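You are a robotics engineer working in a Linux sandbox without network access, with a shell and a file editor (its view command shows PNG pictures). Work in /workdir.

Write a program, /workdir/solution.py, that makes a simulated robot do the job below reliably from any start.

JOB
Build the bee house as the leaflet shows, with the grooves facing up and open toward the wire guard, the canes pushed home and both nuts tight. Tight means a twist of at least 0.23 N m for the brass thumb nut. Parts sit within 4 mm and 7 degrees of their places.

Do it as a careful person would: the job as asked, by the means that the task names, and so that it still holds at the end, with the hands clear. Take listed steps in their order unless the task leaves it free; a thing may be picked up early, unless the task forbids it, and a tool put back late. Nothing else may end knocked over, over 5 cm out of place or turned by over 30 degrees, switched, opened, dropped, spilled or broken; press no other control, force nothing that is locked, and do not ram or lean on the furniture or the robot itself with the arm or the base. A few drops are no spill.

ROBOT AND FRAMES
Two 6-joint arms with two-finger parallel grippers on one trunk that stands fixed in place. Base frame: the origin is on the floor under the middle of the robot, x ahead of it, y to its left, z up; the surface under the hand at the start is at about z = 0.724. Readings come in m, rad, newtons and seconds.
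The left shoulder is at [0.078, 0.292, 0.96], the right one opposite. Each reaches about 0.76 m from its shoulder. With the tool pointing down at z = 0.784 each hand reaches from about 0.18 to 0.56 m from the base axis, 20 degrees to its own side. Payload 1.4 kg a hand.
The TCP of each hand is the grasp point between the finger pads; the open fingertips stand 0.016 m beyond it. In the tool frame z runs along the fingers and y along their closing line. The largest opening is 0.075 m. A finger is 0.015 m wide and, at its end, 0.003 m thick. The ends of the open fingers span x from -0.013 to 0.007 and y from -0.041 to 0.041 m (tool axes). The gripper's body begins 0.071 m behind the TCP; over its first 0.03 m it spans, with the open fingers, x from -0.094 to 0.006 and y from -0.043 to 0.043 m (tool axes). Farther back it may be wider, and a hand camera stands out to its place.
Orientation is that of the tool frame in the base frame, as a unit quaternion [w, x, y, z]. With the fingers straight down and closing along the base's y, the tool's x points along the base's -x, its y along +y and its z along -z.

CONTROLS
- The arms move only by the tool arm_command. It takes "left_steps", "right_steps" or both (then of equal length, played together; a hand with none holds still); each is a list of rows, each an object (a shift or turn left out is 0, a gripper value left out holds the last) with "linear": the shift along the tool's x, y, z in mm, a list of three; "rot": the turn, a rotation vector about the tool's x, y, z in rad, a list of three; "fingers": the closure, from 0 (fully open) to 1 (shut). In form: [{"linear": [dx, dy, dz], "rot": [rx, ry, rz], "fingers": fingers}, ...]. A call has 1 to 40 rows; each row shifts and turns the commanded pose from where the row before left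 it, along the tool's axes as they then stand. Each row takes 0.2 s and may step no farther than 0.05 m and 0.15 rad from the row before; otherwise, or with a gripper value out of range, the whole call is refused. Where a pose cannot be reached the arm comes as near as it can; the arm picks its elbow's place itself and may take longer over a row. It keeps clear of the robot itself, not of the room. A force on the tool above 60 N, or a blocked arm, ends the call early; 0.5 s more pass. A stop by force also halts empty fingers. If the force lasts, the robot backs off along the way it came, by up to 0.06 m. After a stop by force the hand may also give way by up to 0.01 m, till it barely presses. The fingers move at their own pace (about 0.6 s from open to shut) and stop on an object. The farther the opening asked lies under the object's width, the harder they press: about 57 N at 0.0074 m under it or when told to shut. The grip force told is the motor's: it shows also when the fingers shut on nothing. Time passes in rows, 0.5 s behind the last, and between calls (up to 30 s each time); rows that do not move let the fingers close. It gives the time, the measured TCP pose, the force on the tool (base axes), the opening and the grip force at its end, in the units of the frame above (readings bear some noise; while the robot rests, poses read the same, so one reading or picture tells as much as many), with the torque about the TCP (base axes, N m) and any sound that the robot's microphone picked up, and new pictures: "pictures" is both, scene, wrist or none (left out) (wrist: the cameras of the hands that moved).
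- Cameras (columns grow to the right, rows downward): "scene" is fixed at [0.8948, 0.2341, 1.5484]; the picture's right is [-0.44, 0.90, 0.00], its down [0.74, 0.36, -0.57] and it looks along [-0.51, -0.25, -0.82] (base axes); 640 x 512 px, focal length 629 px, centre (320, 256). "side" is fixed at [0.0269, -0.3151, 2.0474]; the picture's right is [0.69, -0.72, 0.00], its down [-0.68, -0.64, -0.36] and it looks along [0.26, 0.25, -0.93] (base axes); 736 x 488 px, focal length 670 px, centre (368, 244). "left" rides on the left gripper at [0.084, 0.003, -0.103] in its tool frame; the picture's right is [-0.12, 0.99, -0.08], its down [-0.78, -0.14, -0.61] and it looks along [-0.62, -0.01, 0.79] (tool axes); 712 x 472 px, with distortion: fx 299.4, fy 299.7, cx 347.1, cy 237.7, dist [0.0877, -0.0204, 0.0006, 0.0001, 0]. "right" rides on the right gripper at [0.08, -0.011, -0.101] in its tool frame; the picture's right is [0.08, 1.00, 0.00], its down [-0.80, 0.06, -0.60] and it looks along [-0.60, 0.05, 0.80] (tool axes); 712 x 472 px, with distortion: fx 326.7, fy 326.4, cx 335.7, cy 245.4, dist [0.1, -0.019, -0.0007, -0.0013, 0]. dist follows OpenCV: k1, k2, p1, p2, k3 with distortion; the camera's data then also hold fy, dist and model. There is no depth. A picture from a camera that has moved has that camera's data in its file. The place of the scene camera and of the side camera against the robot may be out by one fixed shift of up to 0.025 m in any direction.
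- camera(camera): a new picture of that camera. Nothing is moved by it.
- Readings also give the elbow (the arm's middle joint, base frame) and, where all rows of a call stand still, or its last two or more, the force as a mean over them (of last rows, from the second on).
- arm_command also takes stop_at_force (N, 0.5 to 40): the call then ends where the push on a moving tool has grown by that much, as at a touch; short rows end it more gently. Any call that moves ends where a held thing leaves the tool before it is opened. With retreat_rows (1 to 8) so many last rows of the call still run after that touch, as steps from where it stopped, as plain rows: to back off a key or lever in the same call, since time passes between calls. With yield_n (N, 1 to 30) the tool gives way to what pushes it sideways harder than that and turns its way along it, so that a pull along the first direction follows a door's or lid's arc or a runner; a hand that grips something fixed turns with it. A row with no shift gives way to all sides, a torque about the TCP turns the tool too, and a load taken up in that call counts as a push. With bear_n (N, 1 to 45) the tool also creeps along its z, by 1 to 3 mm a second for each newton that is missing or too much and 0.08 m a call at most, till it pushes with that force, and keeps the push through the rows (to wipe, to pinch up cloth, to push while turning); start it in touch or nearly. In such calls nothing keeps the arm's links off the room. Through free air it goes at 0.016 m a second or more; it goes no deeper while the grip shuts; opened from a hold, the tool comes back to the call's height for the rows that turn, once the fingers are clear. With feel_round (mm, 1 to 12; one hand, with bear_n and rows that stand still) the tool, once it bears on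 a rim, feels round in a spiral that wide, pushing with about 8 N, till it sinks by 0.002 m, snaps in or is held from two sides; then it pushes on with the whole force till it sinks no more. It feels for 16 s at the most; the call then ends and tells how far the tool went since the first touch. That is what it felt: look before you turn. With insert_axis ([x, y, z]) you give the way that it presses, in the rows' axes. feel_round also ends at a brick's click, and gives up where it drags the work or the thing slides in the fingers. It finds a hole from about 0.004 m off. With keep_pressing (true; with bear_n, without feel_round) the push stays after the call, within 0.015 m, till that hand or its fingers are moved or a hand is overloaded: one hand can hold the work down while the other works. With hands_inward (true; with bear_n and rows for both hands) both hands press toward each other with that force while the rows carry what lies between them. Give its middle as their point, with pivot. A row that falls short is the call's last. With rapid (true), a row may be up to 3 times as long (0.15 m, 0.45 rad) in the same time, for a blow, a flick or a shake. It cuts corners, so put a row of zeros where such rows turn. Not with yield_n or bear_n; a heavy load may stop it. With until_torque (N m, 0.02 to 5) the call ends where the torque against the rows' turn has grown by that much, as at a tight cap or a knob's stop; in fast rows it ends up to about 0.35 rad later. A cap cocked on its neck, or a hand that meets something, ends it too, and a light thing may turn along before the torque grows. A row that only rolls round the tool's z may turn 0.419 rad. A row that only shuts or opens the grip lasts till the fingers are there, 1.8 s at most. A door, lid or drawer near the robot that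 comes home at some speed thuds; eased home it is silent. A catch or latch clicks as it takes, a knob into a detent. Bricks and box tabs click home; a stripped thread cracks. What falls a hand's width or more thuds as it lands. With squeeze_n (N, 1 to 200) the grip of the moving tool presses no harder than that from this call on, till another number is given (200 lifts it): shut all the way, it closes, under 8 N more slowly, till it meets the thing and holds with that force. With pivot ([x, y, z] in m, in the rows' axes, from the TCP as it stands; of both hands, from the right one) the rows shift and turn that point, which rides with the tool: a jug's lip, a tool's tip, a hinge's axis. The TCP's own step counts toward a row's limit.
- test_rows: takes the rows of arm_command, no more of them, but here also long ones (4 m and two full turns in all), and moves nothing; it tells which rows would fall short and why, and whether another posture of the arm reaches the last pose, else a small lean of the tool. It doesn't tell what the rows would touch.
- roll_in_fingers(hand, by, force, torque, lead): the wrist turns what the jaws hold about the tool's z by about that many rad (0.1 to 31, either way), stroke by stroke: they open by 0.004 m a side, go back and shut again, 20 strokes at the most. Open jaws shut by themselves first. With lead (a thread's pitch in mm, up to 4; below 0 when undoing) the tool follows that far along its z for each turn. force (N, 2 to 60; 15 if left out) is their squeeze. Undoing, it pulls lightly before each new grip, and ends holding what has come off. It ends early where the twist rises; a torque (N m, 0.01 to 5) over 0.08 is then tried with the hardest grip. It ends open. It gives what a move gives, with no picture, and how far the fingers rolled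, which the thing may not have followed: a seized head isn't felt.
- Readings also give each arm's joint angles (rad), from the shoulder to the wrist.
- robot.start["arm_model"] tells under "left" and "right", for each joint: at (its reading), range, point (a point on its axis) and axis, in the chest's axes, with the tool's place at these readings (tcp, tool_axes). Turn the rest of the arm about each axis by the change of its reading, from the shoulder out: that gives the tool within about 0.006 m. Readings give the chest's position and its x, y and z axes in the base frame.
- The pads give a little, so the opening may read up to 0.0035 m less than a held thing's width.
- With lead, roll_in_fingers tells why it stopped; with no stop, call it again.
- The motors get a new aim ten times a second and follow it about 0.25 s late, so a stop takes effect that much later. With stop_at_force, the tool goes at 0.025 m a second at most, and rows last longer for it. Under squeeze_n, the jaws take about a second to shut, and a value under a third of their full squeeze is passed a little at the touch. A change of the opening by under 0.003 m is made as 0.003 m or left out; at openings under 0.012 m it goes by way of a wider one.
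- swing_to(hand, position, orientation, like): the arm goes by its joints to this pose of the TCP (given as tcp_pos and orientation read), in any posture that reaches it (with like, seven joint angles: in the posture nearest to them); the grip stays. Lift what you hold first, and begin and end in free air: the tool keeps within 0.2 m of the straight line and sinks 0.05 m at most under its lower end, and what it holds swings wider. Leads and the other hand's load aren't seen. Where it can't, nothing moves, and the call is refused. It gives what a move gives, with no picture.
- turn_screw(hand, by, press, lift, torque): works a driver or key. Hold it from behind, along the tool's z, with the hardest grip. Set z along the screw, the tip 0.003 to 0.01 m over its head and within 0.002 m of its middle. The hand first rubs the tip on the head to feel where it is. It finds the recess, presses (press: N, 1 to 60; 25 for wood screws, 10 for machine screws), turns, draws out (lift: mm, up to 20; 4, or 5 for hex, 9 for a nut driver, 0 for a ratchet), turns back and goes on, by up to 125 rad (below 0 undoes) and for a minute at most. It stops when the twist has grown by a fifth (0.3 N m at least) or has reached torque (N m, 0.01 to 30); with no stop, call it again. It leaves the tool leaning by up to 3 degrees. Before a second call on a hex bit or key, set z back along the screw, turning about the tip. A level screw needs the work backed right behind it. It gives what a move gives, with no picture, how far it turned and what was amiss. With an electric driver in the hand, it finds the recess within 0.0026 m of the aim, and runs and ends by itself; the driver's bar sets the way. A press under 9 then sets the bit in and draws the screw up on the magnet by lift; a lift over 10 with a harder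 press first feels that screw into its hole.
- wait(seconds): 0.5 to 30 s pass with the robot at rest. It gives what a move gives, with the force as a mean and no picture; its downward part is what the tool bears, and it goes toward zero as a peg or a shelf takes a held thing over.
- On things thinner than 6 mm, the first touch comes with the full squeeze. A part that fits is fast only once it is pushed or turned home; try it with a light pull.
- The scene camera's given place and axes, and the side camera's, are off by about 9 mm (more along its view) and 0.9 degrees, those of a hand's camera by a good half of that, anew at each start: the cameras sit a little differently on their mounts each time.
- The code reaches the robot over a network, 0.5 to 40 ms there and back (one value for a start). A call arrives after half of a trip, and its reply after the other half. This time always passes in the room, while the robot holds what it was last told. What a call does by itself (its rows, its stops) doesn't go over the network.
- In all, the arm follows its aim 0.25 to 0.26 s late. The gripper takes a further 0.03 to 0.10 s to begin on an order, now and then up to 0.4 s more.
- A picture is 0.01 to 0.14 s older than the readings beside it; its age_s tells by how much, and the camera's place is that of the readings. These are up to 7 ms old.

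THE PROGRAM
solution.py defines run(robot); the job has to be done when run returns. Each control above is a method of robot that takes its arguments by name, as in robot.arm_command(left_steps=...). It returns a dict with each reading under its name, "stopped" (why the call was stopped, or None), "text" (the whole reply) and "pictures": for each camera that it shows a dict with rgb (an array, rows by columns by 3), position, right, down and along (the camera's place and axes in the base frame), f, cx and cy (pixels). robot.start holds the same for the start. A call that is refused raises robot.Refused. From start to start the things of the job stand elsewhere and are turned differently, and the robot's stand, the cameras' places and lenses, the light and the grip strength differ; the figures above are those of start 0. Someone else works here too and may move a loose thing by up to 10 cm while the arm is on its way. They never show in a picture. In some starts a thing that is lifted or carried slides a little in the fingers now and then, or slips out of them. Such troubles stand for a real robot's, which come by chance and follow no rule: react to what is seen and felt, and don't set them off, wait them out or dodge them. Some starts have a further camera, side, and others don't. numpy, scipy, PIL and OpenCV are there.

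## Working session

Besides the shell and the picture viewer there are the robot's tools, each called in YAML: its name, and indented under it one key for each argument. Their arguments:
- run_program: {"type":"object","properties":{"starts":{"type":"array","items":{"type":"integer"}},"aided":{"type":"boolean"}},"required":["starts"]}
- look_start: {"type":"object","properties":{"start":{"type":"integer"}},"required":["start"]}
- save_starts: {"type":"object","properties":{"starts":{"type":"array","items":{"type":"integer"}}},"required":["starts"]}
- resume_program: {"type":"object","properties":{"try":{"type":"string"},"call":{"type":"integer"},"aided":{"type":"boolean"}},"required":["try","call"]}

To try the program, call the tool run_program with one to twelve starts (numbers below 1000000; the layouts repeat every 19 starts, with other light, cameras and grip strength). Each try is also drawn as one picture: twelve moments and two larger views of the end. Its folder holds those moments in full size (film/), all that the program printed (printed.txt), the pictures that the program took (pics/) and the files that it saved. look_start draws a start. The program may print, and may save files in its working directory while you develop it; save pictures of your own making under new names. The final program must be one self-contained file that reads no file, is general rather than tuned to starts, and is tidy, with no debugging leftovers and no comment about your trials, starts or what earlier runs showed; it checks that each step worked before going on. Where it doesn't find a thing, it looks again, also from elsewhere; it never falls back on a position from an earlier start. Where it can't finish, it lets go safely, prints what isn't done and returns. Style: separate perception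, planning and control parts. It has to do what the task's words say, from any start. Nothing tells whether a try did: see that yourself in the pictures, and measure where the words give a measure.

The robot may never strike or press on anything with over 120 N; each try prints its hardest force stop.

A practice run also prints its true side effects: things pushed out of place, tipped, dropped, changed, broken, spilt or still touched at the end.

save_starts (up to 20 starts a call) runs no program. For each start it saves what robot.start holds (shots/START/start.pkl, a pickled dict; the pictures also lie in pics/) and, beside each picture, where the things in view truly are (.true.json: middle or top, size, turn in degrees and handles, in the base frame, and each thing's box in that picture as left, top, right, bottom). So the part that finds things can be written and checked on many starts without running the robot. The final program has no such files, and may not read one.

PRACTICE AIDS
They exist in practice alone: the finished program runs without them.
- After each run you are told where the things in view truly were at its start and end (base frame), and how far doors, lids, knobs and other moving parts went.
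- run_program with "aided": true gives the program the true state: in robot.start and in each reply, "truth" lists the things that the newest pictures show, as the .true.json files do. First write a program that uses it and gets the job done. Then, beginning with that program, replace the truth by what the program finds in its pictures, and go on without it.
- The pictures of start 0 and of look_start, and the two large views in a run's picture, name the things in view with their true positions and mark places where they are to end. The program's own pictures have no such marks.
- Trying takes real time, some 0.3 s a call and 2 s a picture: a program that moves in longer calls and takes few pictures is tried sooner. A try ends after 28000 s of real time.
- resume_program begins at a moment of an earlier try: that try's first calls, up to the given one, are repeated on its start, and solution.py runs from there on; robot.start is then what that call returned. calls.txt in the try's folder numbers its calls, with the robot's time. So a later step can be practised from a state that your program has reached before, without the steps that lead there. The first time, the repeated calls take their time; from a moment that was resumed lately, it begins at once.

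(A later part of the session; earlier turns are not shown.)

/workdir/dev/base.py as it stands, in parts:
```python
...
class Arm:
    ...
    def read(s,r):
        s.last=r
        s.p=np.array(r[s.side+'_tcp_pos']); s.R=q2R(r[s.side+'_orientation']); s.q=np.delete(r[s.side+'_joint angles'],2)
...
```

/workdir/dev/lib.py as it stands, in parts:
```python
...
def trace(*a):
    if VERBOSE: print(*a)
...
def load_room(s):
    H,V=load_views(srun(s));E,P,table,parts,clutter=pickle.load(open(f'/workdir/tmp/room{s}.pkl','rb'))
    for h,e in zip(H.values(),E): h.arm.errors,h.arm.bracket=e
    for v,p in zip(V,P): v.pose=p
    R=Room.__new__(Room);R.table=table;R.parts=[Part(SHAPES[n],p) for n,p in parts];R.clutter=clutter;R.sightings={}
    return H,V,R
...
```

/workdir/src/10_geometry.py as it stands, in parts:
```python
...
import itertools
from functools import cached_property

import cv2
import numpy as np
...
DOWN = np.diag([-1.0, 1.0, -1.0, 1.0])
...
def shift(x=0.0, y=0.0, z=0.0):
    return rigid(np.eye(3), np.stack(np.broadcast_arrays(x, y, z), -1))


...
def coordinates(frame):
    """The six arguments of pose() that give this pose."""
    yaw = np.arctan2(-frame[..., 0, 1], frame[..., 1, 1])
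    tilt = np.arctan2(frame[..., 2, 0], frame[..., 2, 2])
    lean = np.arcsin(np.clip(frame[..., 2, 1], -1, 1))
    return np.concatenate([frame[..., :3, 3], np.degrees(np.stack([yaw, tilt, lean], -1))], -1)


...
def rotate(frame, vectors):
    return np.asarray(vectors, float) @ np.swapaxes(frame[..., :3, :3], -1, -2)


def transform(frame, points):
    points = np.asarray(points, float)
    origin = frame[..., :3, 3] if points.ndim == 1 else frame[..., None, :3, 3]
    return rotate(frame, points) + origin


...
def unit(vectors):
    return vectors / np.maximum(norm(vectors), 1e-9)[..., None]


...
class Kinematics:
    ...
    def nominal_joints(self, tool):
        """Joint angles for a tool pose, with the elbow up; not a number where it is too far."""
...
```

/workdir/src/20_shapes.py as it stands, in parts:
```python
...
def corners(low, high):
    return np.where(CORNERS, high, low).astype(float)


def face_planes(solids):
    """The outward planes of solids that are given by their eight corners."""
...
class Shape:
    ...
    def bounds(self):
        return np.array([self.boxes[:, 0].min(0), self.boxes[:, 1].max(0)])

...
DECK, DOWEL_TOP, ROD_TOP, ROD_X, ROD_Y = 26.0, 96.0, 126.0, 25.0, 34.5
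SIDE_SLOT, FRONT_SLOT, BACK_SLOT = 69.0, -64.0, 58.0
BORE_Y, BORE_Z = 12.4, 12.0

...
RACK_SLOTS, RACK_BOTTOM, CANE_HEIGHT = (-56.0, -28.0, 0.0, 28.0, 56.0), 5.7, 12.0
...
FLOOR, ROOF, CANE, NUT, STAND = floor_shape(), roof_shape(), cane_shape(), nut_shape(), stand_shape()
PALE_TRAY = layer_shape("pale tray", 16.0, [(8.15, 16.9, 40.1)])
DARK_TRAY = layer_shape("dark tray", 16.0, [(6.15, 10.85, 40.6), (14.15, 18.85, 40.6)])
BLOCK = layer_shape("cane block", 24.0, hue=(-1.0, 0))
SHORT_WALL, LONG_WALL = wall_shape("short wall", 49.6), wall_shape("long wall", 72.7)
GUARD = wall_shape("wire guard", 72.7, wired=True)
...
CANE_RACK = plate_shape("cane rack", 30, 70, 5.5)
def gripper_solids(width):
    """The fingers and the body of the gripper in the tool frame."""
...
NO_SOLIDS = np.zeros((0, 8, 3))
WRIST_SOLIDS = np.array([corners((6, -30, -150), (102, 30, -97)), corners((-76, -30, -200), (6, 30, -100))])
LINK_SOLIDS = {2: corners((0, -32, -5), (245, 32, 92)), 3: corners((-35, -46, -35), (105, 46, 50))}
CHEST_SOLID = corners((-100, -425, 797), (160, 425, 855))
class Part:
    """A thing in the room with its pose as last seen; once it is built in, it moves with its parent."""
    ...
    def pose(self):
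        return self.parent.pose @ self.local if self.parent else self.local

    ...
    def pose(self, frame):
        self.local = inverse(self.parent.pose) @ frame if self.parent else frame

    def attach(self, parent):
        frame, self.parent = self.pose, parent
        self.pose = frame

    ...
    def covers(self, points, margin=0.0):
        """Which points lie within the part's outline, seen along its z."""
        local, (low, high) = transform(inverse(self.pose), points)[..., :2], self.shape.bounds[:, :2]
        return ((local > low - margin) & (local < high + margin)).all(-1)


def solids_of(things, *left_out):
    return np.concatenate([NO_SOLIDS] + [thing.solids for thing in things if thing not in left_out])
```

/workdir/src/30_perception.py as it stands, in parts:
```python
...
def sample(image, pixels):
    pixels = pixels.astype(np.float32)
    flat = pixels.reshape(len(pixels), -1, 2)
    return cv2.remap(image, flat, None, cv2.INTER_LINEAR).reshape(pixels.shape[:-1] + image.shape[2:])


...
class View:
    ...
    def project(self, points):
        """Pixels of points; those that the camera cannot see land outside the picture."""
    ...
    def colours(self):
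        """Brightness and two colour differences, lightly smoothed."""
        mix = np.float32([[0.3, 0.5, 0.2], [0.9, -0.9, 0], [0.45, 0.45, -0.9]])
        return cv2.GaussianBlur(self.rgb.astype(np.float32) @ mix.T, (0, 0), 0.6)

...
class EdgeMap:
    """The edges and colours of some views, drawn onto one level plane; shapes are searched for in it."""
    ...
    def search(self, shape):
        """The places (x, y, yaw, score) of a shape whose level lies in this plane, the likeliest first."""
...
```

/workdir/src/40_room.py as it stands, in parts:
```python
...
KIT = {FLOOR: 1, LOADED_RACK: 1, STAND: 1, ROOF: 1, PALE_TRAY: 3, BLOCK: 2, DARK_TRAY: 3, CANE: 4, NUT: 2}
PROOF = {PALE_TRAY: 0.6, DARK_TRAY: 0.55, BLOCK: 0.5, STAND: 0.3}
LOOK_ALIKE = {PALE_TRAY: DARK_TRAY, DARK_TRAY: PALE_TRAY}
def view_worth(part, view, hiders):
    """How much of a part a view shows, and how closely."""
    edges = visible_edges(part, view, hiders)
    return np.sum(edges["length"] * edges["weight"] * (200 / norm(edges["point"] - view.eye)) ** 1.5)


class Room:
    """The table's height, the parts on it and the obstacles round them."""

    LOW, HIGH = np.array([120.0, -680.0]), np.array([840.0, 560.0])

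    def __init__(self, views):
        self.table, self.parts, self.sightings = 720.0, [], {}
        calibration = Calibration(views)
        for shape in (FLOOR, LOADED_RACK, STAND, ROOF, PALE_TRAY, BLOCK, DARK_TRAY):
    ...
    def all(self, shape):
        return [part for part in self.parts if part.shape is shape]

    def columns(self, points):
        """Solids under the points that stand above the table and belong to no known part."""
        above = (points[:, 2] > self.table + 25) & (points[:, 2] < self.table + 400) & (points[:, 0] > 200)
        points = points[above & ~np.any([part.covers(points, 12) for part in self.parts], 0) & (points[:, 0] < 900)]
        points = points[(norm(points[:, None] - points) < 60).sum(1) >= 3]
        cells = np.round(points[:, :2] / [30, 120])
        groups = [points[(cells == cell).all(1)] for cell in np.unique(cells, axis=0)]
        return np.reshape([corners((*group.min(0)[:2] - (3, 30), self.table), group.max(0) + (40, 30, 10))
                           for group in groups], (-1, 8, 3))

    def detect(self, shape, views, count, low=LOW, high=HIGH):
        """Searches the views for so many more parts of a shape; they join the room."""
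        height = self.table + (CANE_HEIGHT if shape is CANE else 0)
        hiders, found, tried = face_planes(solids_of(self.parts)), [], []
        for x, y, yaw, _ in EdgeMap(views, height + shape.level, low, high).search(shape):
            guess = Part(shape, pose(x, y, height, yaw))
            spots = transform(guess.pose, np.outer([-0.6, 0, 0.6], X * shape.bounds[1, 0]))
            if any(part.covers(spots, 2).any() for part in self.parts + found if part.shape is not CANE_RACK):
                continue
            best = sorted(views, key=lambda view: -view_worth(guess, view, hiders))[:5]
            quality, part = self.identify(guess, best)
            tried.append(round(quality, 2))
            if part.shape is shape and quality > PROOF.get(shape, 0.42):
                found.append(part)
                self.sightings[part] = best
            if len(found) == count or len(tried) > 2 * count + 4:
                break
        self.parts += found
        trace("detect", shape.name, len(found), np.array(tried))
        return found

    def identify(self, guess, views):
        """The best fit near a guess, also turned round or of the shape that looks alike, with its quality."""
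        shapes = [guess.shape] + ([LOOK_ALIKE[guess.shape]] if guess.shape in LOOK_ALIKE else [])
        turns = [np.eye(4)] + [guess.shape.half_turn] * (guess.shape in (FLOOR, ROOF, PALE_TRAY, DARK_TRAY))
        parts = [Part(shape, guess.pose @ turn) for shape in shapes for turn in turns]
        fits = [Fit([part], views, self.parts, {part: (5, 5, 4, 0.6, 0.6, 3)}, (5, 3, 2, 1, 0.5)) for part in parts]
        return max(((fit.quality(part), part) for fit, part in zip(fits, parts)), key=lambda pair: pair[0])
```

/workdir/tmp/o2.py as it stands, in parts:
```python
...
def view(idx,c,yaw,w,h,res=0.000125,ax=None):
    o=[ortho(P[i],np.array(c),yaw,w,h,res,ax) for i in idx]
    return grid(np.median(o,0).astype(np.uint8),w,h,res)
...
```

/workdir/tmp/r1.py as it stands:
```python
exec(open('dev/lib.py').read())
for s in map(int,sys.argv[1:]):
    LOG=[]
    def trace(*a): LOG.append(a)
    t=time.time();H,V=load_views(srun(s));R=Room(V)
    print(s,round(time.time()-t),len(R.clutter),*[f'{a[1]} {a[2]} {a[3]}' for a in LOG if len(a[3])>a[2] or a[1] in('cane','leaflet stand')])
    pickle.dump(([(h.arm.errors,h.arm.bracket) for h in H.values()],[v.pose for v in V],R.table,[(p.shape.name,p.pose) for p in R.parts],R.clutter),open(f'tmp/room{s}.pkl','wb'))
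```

```bash
cd /workdir && python3 - <<'E'
s=open('src/40_room.py').read()
a=s.index('    def detect');b=s.index('    def identify')
s=s[:a]+'''    def detect(self, shape, views, count, low=LOW, high=HIGH):
        """Searches the views for so many more parts of a shape; they join the room."""
        height = self.table + (CANE_HEIGHT - 2 if shape is CANE else 0)
        known = [part for part in self.parts if part.shape is not CANE_RACK]
        hiders, qualities, tries = face_planes(solids_of(known)), {}, 0
        for x, y, yaw, _ in EdgeMap(views, height + shape.level, low, high).search(shape):
            sure = [part for part, quality in qualities.items() if quality > 0.68]
            if len(sure) == count or tries > 2 * count + 3:
                break
            guess = Part(shape, pose(x, y, height, yaw))
            if not guess.overlaps(known + sure):
                best = sorted(views, key=lambda view: -view_worth(guess, view, hiders))[:5]
                quality, part = self.identify(guess, best)
                tries += 1
                if shape is CANE:
                    quality *= min(1.0, brightness(part, best[0]) / 1.15) ** 2
                if part.shape is shape and quality > PROOF.get(shape, 0.42):
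                    qualities[part], self.sightings[part] = quality, best
        found = []
        for part in sorted(qualities, key=qualities.get, reverse=True):
            if len(found) < count and not part.overlaps(found):
                found.append(part)
        self.parts += found
        trace("detect", shape.name, len(found), np.array(sorted(qualities.values())[::-1]))
        return found

'''+s[b:]
s=s.replace('''class Room:''','''def brightness(part, view):
    """How bright a part's middle line is against the whole picture."""
    line = transform(part.pose, np.outer(np.linspace(-0.9, 0.9, 21), X * part.shape.bounds[1, 0]))
    return np.median(sample(view.colours, view.project(line))[:, 0]) / np.median(view.colours[view.clear > 0, 0])


class Room:''')
s=s.replace("BLOCK: 0.5, STAND: 0.3}","BLOCK: 0.5, CANE: 0.55, STAND: 0.6}")
open('src/40_room.py','w').write(s)
s=open('src/20_shapes.py').read()
s=s.replace('''        return ((local > low - margin) & (local < high + margin)).all(-1)
''','''        return ((local > low - margin) & (local < high + margin)).all(-1)

    def overlaps(self, others):
        spots = transform(self.pose, np.outer([-0.6, 0, 0.6], X * self.shape.bounds[1, 0]))
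        return any(other.covers(spots, 5).any() for other in others)
''')
open('src/20_shapes.py','w').write(s)
E
cat > src/50_planning.py <<'E'


# =============================================================================
# Planning: the leaflet's steps, grasps and free paths
# =============================================================================

OPEN = 75.0


class Goal(NamedTuple):
    """Where a part belongs in the floor's frame, and how it gets there."""

    shape: Shape
    seat: np.ndarray
    way_out: np.ndarray
    depth: float
    slack: float


def leaflet_steps():
    """The steps of the leaflet; the goals within one step may be reached in any order."""
    def layer(shape, y, level):
        height = DECK + 16 * level
        return Goal(shape, pose(0, y, height), Z, ROD_TOP - height, 18)

    def wall(shape, x, y, yaw):
        return Goal(shape, pose(x, y, DECK - SLOT_DEPTH, yaw), Z, SLOT_DEPTH, 10)

    steps = [[layer(PALE_TRAY, ROD_Y, level), layer(DARK_TRAY, -ROD_Y, level)] for level in range(3)]
    steps.append([layer(BLOCK, y, 3) for y in (ROD_Y, -ROD_Y)])
    steps.append([Goal(CANE, pose(BORE_DEPTH - 100, y + offset, STACK_TOP - BORE_Z), -X, BORE_DEPTH, 45)
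                  for y in (-ROD_Y, ROD_Y) for offset in (-BORE_Y, BORE_Y)])
    steps.append([wall(SHORT_WALL, 0, y, 0) for y in (0, SIDE_SLOT, -SIDE_SLOT)])
    steps.append([wall(LONG_WALL, BACK_SLOT, 0, 90), wall(GUARD, FRONT_SLOT, 0, 90)])
    steps.append([Goal(ROOF, pose(z=STACK_TOP), Z, ROD_TOP - STACK_TOP, 4)])
    steps.append([Goal(NUT, pose(ROD_X, y, STACK_TOP + 12), Z, ROD_TOP - STACK_TOP - 12, 0) for y in (ROD_Y, -ROD_Y)])
    return steps


class Grasps:
    """Tool poses in a part's frame, each with a cost; the part's width there, and how wide to open for it."""

    def __init__(self, width, opening, places, yaws=(0, 180), tilts=(-30, -15, 0, 10, 20, 30, 40, 50)):
        self.width, self.opening = width, opening
        rows = [(*place, yaw, tilt) for place in places for yaw in yaws for tilt in tilts]
        x, y, lowest, cost, yaw, self.tilts = np.array(rows, float).T
        turn = pose(yaw=yaw, tilt=self.tilts) @ DOWN
        pad = rotate(turn, [0, 0, 9])
        tip = rotate(turn, [[-8, 0, 16], [5.5, 0, 16]])[..., 2].min(-1)
        self.tools = shift(x - pad[:, 0], y - pad[:, 1], lowest - tip) @ turn
        self.costs = cost + (np.abs(self.tilts - 10) / 35) ** 3


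def places_along(xs, lowest, unbalance):
    return [(x, 0, lowest, (x / unbalance) ** 2) for x in sorted({side * x for x in xs for side in (-1, 1)})]


GRASPS = {
    PALE_TRAY: Grasps(45, 58, places_along((0, 18, 36), 3.5, 25)),
    DARK_TRAY: Grasps(45, 58, places_along((0, 18, 36), 3.5, 25)),
    BLOCK: Grasps(45, 58, places_along((0, 18, 36), 6, 25)),
    CANE: Grasps(12, 26, [(x, 0, -6.5, 0) for x in (-37, 37)]),
    SHORT_WALL: Grasps(8, 22, places_along((0, 18, 36), 73, 22)),
    LONG_WALL: Grasps(8, 22, places_along((0, 20, 40), 73, 22)),
    GUARD: Grasps(8, 22, places_along((0, 20, 40), 73, 22)),
    ROOF: Grasps(17.2, 36, [(x - 5, 0, 14.5, (x / 18) ** 2) for x in (-30, -15, 0, 15, 30)]),
    NUT: Grasps(23.6, 40, [(0, 0, 11, 0)], yaws=range(0, 360, 30)),
    FLOOR: Grasps(45, 53, [(x, y, 68, 0) for x in (-38, 0, 38) for y in (-ROD_Y, ROD_Y)]),
}


def alike_turns(shape):
    """The turns about its z that leave a shape as it was."""
    return pose(yaw=np.arange(0, 360, 360 / shape.symmetry if shape.symmetry else 30))


def placed(frames, solids):
    return transform(frames, solids.reshape(-1, 3)).reshape(frames.shape[:-2] + solids.shape)


def gaps(moving, fixed, most=16.0):
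    """For each set of moving solids its least distance from the fixed ones, by separating axes."""
    result = np.full(len(moving), most)
    fixed_low, fixed_high = fixed.min(1) - most, fixed.max(1) + most
    normals, sides = face_planes(fixed)[..., :3], fixed[:, [1, 2, 4]] - fixed[:, :1]
    for start in range(0, len(moving), 300):
        some = moving[start:start + 300]
        near = ((some.min(2)[:, :, None] < fixed_high) & (some.max(2)[:, :, None] > fixed_low)).all(-1)
        number, solid, other = np.nonzero(near)
        own = some[number, solid]
        ridges = own[:, [1, 3, 5, 7, 2, 4]] - own[:, [0, 2, 4, 6, 0, 0]]
        crossed = np.cross(ridges[:, :, None], sides[other, None]).reshape(-1, 18, 3)
        axes = np.concatenate([face_planes(own)[..., :3], normals[other], unit(crossed + 1e-4 * Z)], 1)
        mine, theirs = own @ axes.mT, fixed[other] @ axes.mT
        apart = np.maximum(mine.min(1) - theirs.max(1), theirs.min(1) - mine.max(1)).max(1)
        np.minimum.at(result, start + number, apart)
    return result


def arm_solids(arm, joints, tools, width, load=NO_SOLIDS):
    """The solids of an arm from its elbow on, with a load that is given in the tool frame."""
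    links = arm.links(joints)
    return np.concatenate([placed(tools, np.concatenate([gripper_solids(width), WRIST_SOLIDS, load]))]
                          + [placed(links[link], solid[None]) for link, solid in LINK_SOLIDS.items()], -3)


def risks(arm, tools, width, obstacles, load=NO_SOLIDS):
    """For each tool pose a cost that rises near joint limits and obstacles, and is infinite beyond them."""
    flat = tools.reshape(-1, 4, 4)
    result = np.full(len(flat), np.inf)
    near = np.flatnonzero(arm.margin(arm.nominal_joints(flat)) > -0.1)
    joints = arm.joints(flat[near])
    margin = arm.margin(joints)
    near, joints, margin = near[margin > 0], joints[margin > 0], margin[margin > 0]
    gap = gaps(arm_solids(arm, joints, flat[near], width, load), obstacles)
    result[near] = np.where(gap > 0.5, 6 * np.exp(-margin / 0.1) + 12 * np.exp(-np.abs(gap) / 2.2), np.inf)
    return result.reshape(tools.shape[:-2])


class Planner:
    """Chooses hands, grasps, resting places, viewpoints and paths from what is known of the room."""

    REGRASP = 7.0

    def __init__(self, room, hands):
        self.room, self.hands = room, hands
        self.chance = np.random.default_rng(0)
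        self.ground = ConvexHull(solids_of(room.parts, *room.all(STAND)).reshape(-1, 3)[:, :2]).equations

    def obstacles(self, *left_out):
        table = corners((100, -900, 600), (1200, 900, self.room.table - 5))
        return np.concatenate([solids_of(self.room.parts, *left_out), self.room.clutter, [table, CHEST_SOLID]])

    def inland(self, points):
        """How far points lie within the ground on which the parts were found, which is surely table."""
        return -(points[..., :2] @ self.ground[:, :2].T + self.ground[:, 2]).max(-1)

    def taking(self, hand, part, frames, tools):
        """The risk of each grasp for the part lying at each of these poses."""
        grips = frames[..., None, :, :] @ tools
        opening, obstacles = GRASPS[part.shape].opening, self.obstacles(part)
        result = risks(hand.arm, grips, opening, obstacles)
        free = np.isfinite(result)
        result[free] = np.maximum(result[free], risks(hand.arm, shift(z=40) @ grips[free], opening, obstacles))
        return result

    def fitting(self, hand, part, goal, tools):
        """The risk of each grasp for fitting the part, for each of its alike turns."""
        floor, = self.room.all(FLOOR)
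        outs = np.array([goal.depth + 12, (goal.depth + goal.slack) / 2, goal.slack, goal.slack / 2, 0])
        frames = floor.pose @ shift(*np.outer(goal.way_out, outs))[:, None] @ goal.seat @ alike_turns(goal.shape)
        risk = risks(hand.arm, frames[:, :, None] @ tools, GRASPS[goal.shape].width + 7, self.obstacles(part))
        result = risk[:3].max(0) + np.minimum(risk[3:], 3).mean(0) * 0.4
        return np.where((goal.shape is NUT) & (tools[:, 2, 2] > -0.992), np.inf, result)

    def free_spots(self, part, count=90):
        """Some poses at which a part can rest on the table, well apart from the others."""
        x, y, yaw = self.chance.uniform((200, -420, 0), (560, 420, 360), (4000, 3)).T
        frames = pose(x, y, self.room.table - part.shape.bounds[0, 2], yaw)
        solids = placed(frames, part.shape.solids[:1])
        free = (self.inland(solids).min((1, 2)) > -12) & (self.inland(frames[:, :3, 3]) > 20)
        free[free] = gaps(solids[free], self.obstacles(part)[:-2]) > 11
        order = np.argsort(np.abs(y[free]) * self.chance.random(free.sum()) ** 2)
        return frames[free][order[:count]]

    def stopovers(self, part, goal):
        """Resting places for a change of grasp, the cost of each grasp there, and the cost from there to the goal."""
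        grasps, spots = GRASPS[part.shape], self.free_spots(part)
        there = np.stack([self.taking(hand, part, spots, grasps.tools) for hand in self.hands], 1)
        final = np.array([self.fitting(hand, part, goal, grasps.tools).min(0) for hand in self.hands])
        onward = (there + final + grasps.costs).min((1, 2)) + self.REGRASP
        by_another = (there + onward[:, None, None]).min(0, initial=np.inf)
        return spots, there, np.minimum(onward, (there + by_another + grasps.costs).min((1, 2)) + self.REGRASP)

    def choose(self, goals):
        """The cheapest next move toward one of the goals: (cost, goal, part, hand, grasp)."""
        options = []
        for goal in goals:
            grasps = GRASPS[goal.shape]
            for part in self.room.loose(goal.shape):
                first = np.array([self.taking(hand, part, part.pose, grasps.tools) for hand in self.hands])
                final = np.array([self.fitting(hand, part, goal, grasps.tools).min(0) for hand in self.hands])
                options.append([first + grasps.costs + final, first + grasps.costs, goal, part])
        for option in sorted(options, key=lambda option: option[1].min()):
            direct, first, goal, part = option
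            if min(other[0].min() for other in options) > first.min() + self.REGRASP + 3:
                _, there, onward = self.stopovers(part, goal)
                option[0] = np.minimum(direct, first + (there + onward[:, None, None]).min(0, initial=np.inf))
        costs, _, goal, part = min(options, key=lambda option: option[0].min())
        side, number = np.unravel_index(costs.argmin(), costs.shape)
        return costs.min(), goal, part, self.hands[side], GRASPS[part.shape].tools[number]
E
python3 - <<'E'
s=open('/workdir/src/20_shapes.py').read()
s=s.replace('BORE_Y, BORE_Z = 12.4, 12.0','SLOT_DEPTH, STACK_TOP, BORE_Y, BORE_Z, BORE_DEPTH = 18.0, 98.0, 12.4, 12.0, 95.0')
open('/workdir/src/20_shapes.py','w').write(s)
s=open('/workdir/src/10_geometry.py').read()
s=s.replace('from functools import cached_property\n','from functools import cached_property\nfrom typing import NamedTuple\n')
open('/workdir/src/10_geometry.py','w').write(s)
s=open('/workdir/src/40_room.py').read()
s=s.replace('''    def columns(self''','''    def loose(self, shape):
        return [part for part in self.all(shape) if part.parent not in self.all(FLOOR)]

    def columns(self''')
open('/workdir/src/40_room.py','w').write(s)
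E
export OMP_NUM_THREADS=1 OPENBLAS_NUM_THREADS=1; sed -i "s/ or a\[1\] in('cane','leaflet stand')//" tmp/r1.py; ./py tmp/r1.py 0 1 2 3 4 5 6 7 8 9 > tmp/l0 2>&1 & ./py tmp/r1.py 10 11 12 13 14 15 16 17 18 > tmp/l1 2>&1; wait; cat tmp/l0 tmp/l1 | grep '\['
cat > tmp/p1.py <<'E'
exec(open('dev/lib.py').read())
rng=np.random.default_rng(int(sys.argv[1]))
for s in map(int,sys.argv[2:]):
    H,V,R=load_room(s);P=Planner(R,list(H.values()));floor=R.all(FLOOR)[0];t=time.time();log=[]
    for p in R.parts:
        if p.shape in(PALE_TRAY,DARK_TRAY,BLOCK) and int(sys.argv[1]) and rng.random()<.5: p.pose=p.pose@p.shape.half_turn
    if s==11: R.parts.append(Part(DARK_TRAY,pose(483,-415,R.table,0)))
    for goals in leaflet_steps()[:4]:
        for k in range(8):
            if not goals: break
            c,goal,part,hand,g=P.choose(goals)
            if not np.isfinite(c): log.append(f'FAIL{coordinates(part.pose)[[0,1,3]].round()}');part.pose=floor.pose@goal.seat;part.attach(floor);goals=[a for a in goals if a is not goal];continue
            f=P.fitting(hand,part,goal,g[None]).min();co=coordinates(g@DOWN)
            log.append(f"{hand.side[0]}{'b' if abs(co[3])>90 else ''}{co[4]:.0f}:{c:.0f}")
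            if f<8: part.pose=floor.pose@goal.seat;part.attach(floor);goals=[a for a in goals if a is not goal]
            else:
                sp,th,on=P.stopovers(part,goal);cc=P.taking(hand,part,sp,g[None])[:,0]+on;part.pose=sp[cc.argmin()];log[-1]+='>'
    print(s,round(time.time()-t),*log)
E
./py tmp/p1.py 0 0 1 2 3 4 5 6 7 8 9 > tmp/l0 2>&1 & ./py tmp/p1.py 0 10 11 12 13 14 15 16 17 18 > tmp/l1 2>&1; wait; cat tmp/l0 tmp/l1
```

```text
5 27 16 cane 4 [0.85 0.85 0.83 0.65 0.65]
16 27 14 cane 4 [0.73 0.69 0.69 0.66 0.58]
0 6 r20:1 r20:3 r10:4 r10:7 lb10:8> r20:1 rb0:9> r30:1 r10:1 rb0:8> r30:1
1 9 l30:1 rb0:9> r20:1 lb20:9> r30:1 lb20:9> r20:1 rb0:9> l40:1 rb-15:9> r20:1 r20:2 lb10:8> r30:1
2 8 l30:1 l40:3 rb10:9> l30:1 rb10:9> r30:1 rb10:9> l30:1 lb10:9> r30:1 l20:3 lb10:8> r30:1
3 11 r20:9 lb10:8> r20:1 rb20:9> l30:1 r-15:9> r20:1 rb10:10> l30:1 rb-15:11> r20:1 r10:4 l-15:8> l30:1
4 4 rb30:2 rb30:2 rb20:1 rb30:1 rb50:3 r20:9> rb30:1 rb0:6 l20:8> rb30:1
5 7 r10:2 rb-15:2 lb10:2 r30:4 l-15:10> lb30:1 l-15:9> lb20:1 r10:3 l-15:9> lb30:1
6 2 l30:1 r40:1 l30:1 r30:2 lb-15:7 rb10:9> l30:1 lb-15:6 FAIL[633. 362.  92.]
7 5 r20:2 l10:3 r10:4 lb-15:9> l20:1 l-15:9> l30:1 l-15:9> l20:1 l10:1 r20:3
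8 7 r20:1 rb0:9> r20:1 lb10:9> r30:1 rb0:9> r20:1 rb0:9> r30:1 l30:9> r20:1 r20:0 l50:3
9 4 r0:3 r10:4 r0:3 l20:6 r-15:9 rb20:14> r10:1 r20:2 l-15:8> r10:0
10 6 r20:1 r10:2 r0:4 l-15:11> l30:2 l-15:9> r30:1 l-30:10> l20:1 r10:1 l30:1
11 3 r0:2 r0:9 r0:2 lb10:8> r20:1 r-15:9> r20:1 FAIL[ 483. -415.   -0.] r10:0 r10:2
12 2 r30:1 r40:2 r30:1 l40:2 r30:1 r40:2 l40:1 lb10:8> r30:1
13 1 r20:1 l40:1 l30:1 l30:2 r10:2 r20:2 l30:1 r0:3
14 7 l20:1 r20:1 l10:3 l-15:9> r20:1 l-15:9> l20:1 rb10:9> r20:1 l10:1 l-15:9> r20:0
15 3 r10:1 r0:2 l40:2 l0:8> r20:1 rb-15:15> r20:1 FAIL[ 196. -496.  -38.] l40:2 r0:7
16 4 l30:1 l40:8 l30:1 r-15:9 r0:7 l-15:9> r40:2 r-15:6 l-15:9> l30:1
17 9 r10:1 lb10:9> r30:1 r10:2 lb10:9> r30:1 rb30:9> l30:1 rb0:9> r20:1 r10:1 rb0:10> l30:1
18 3 r30:1 r30:2 l40:2 l0:9> r30:1 r40:6 l10:9> r30:1 r30:1 r30:4
```

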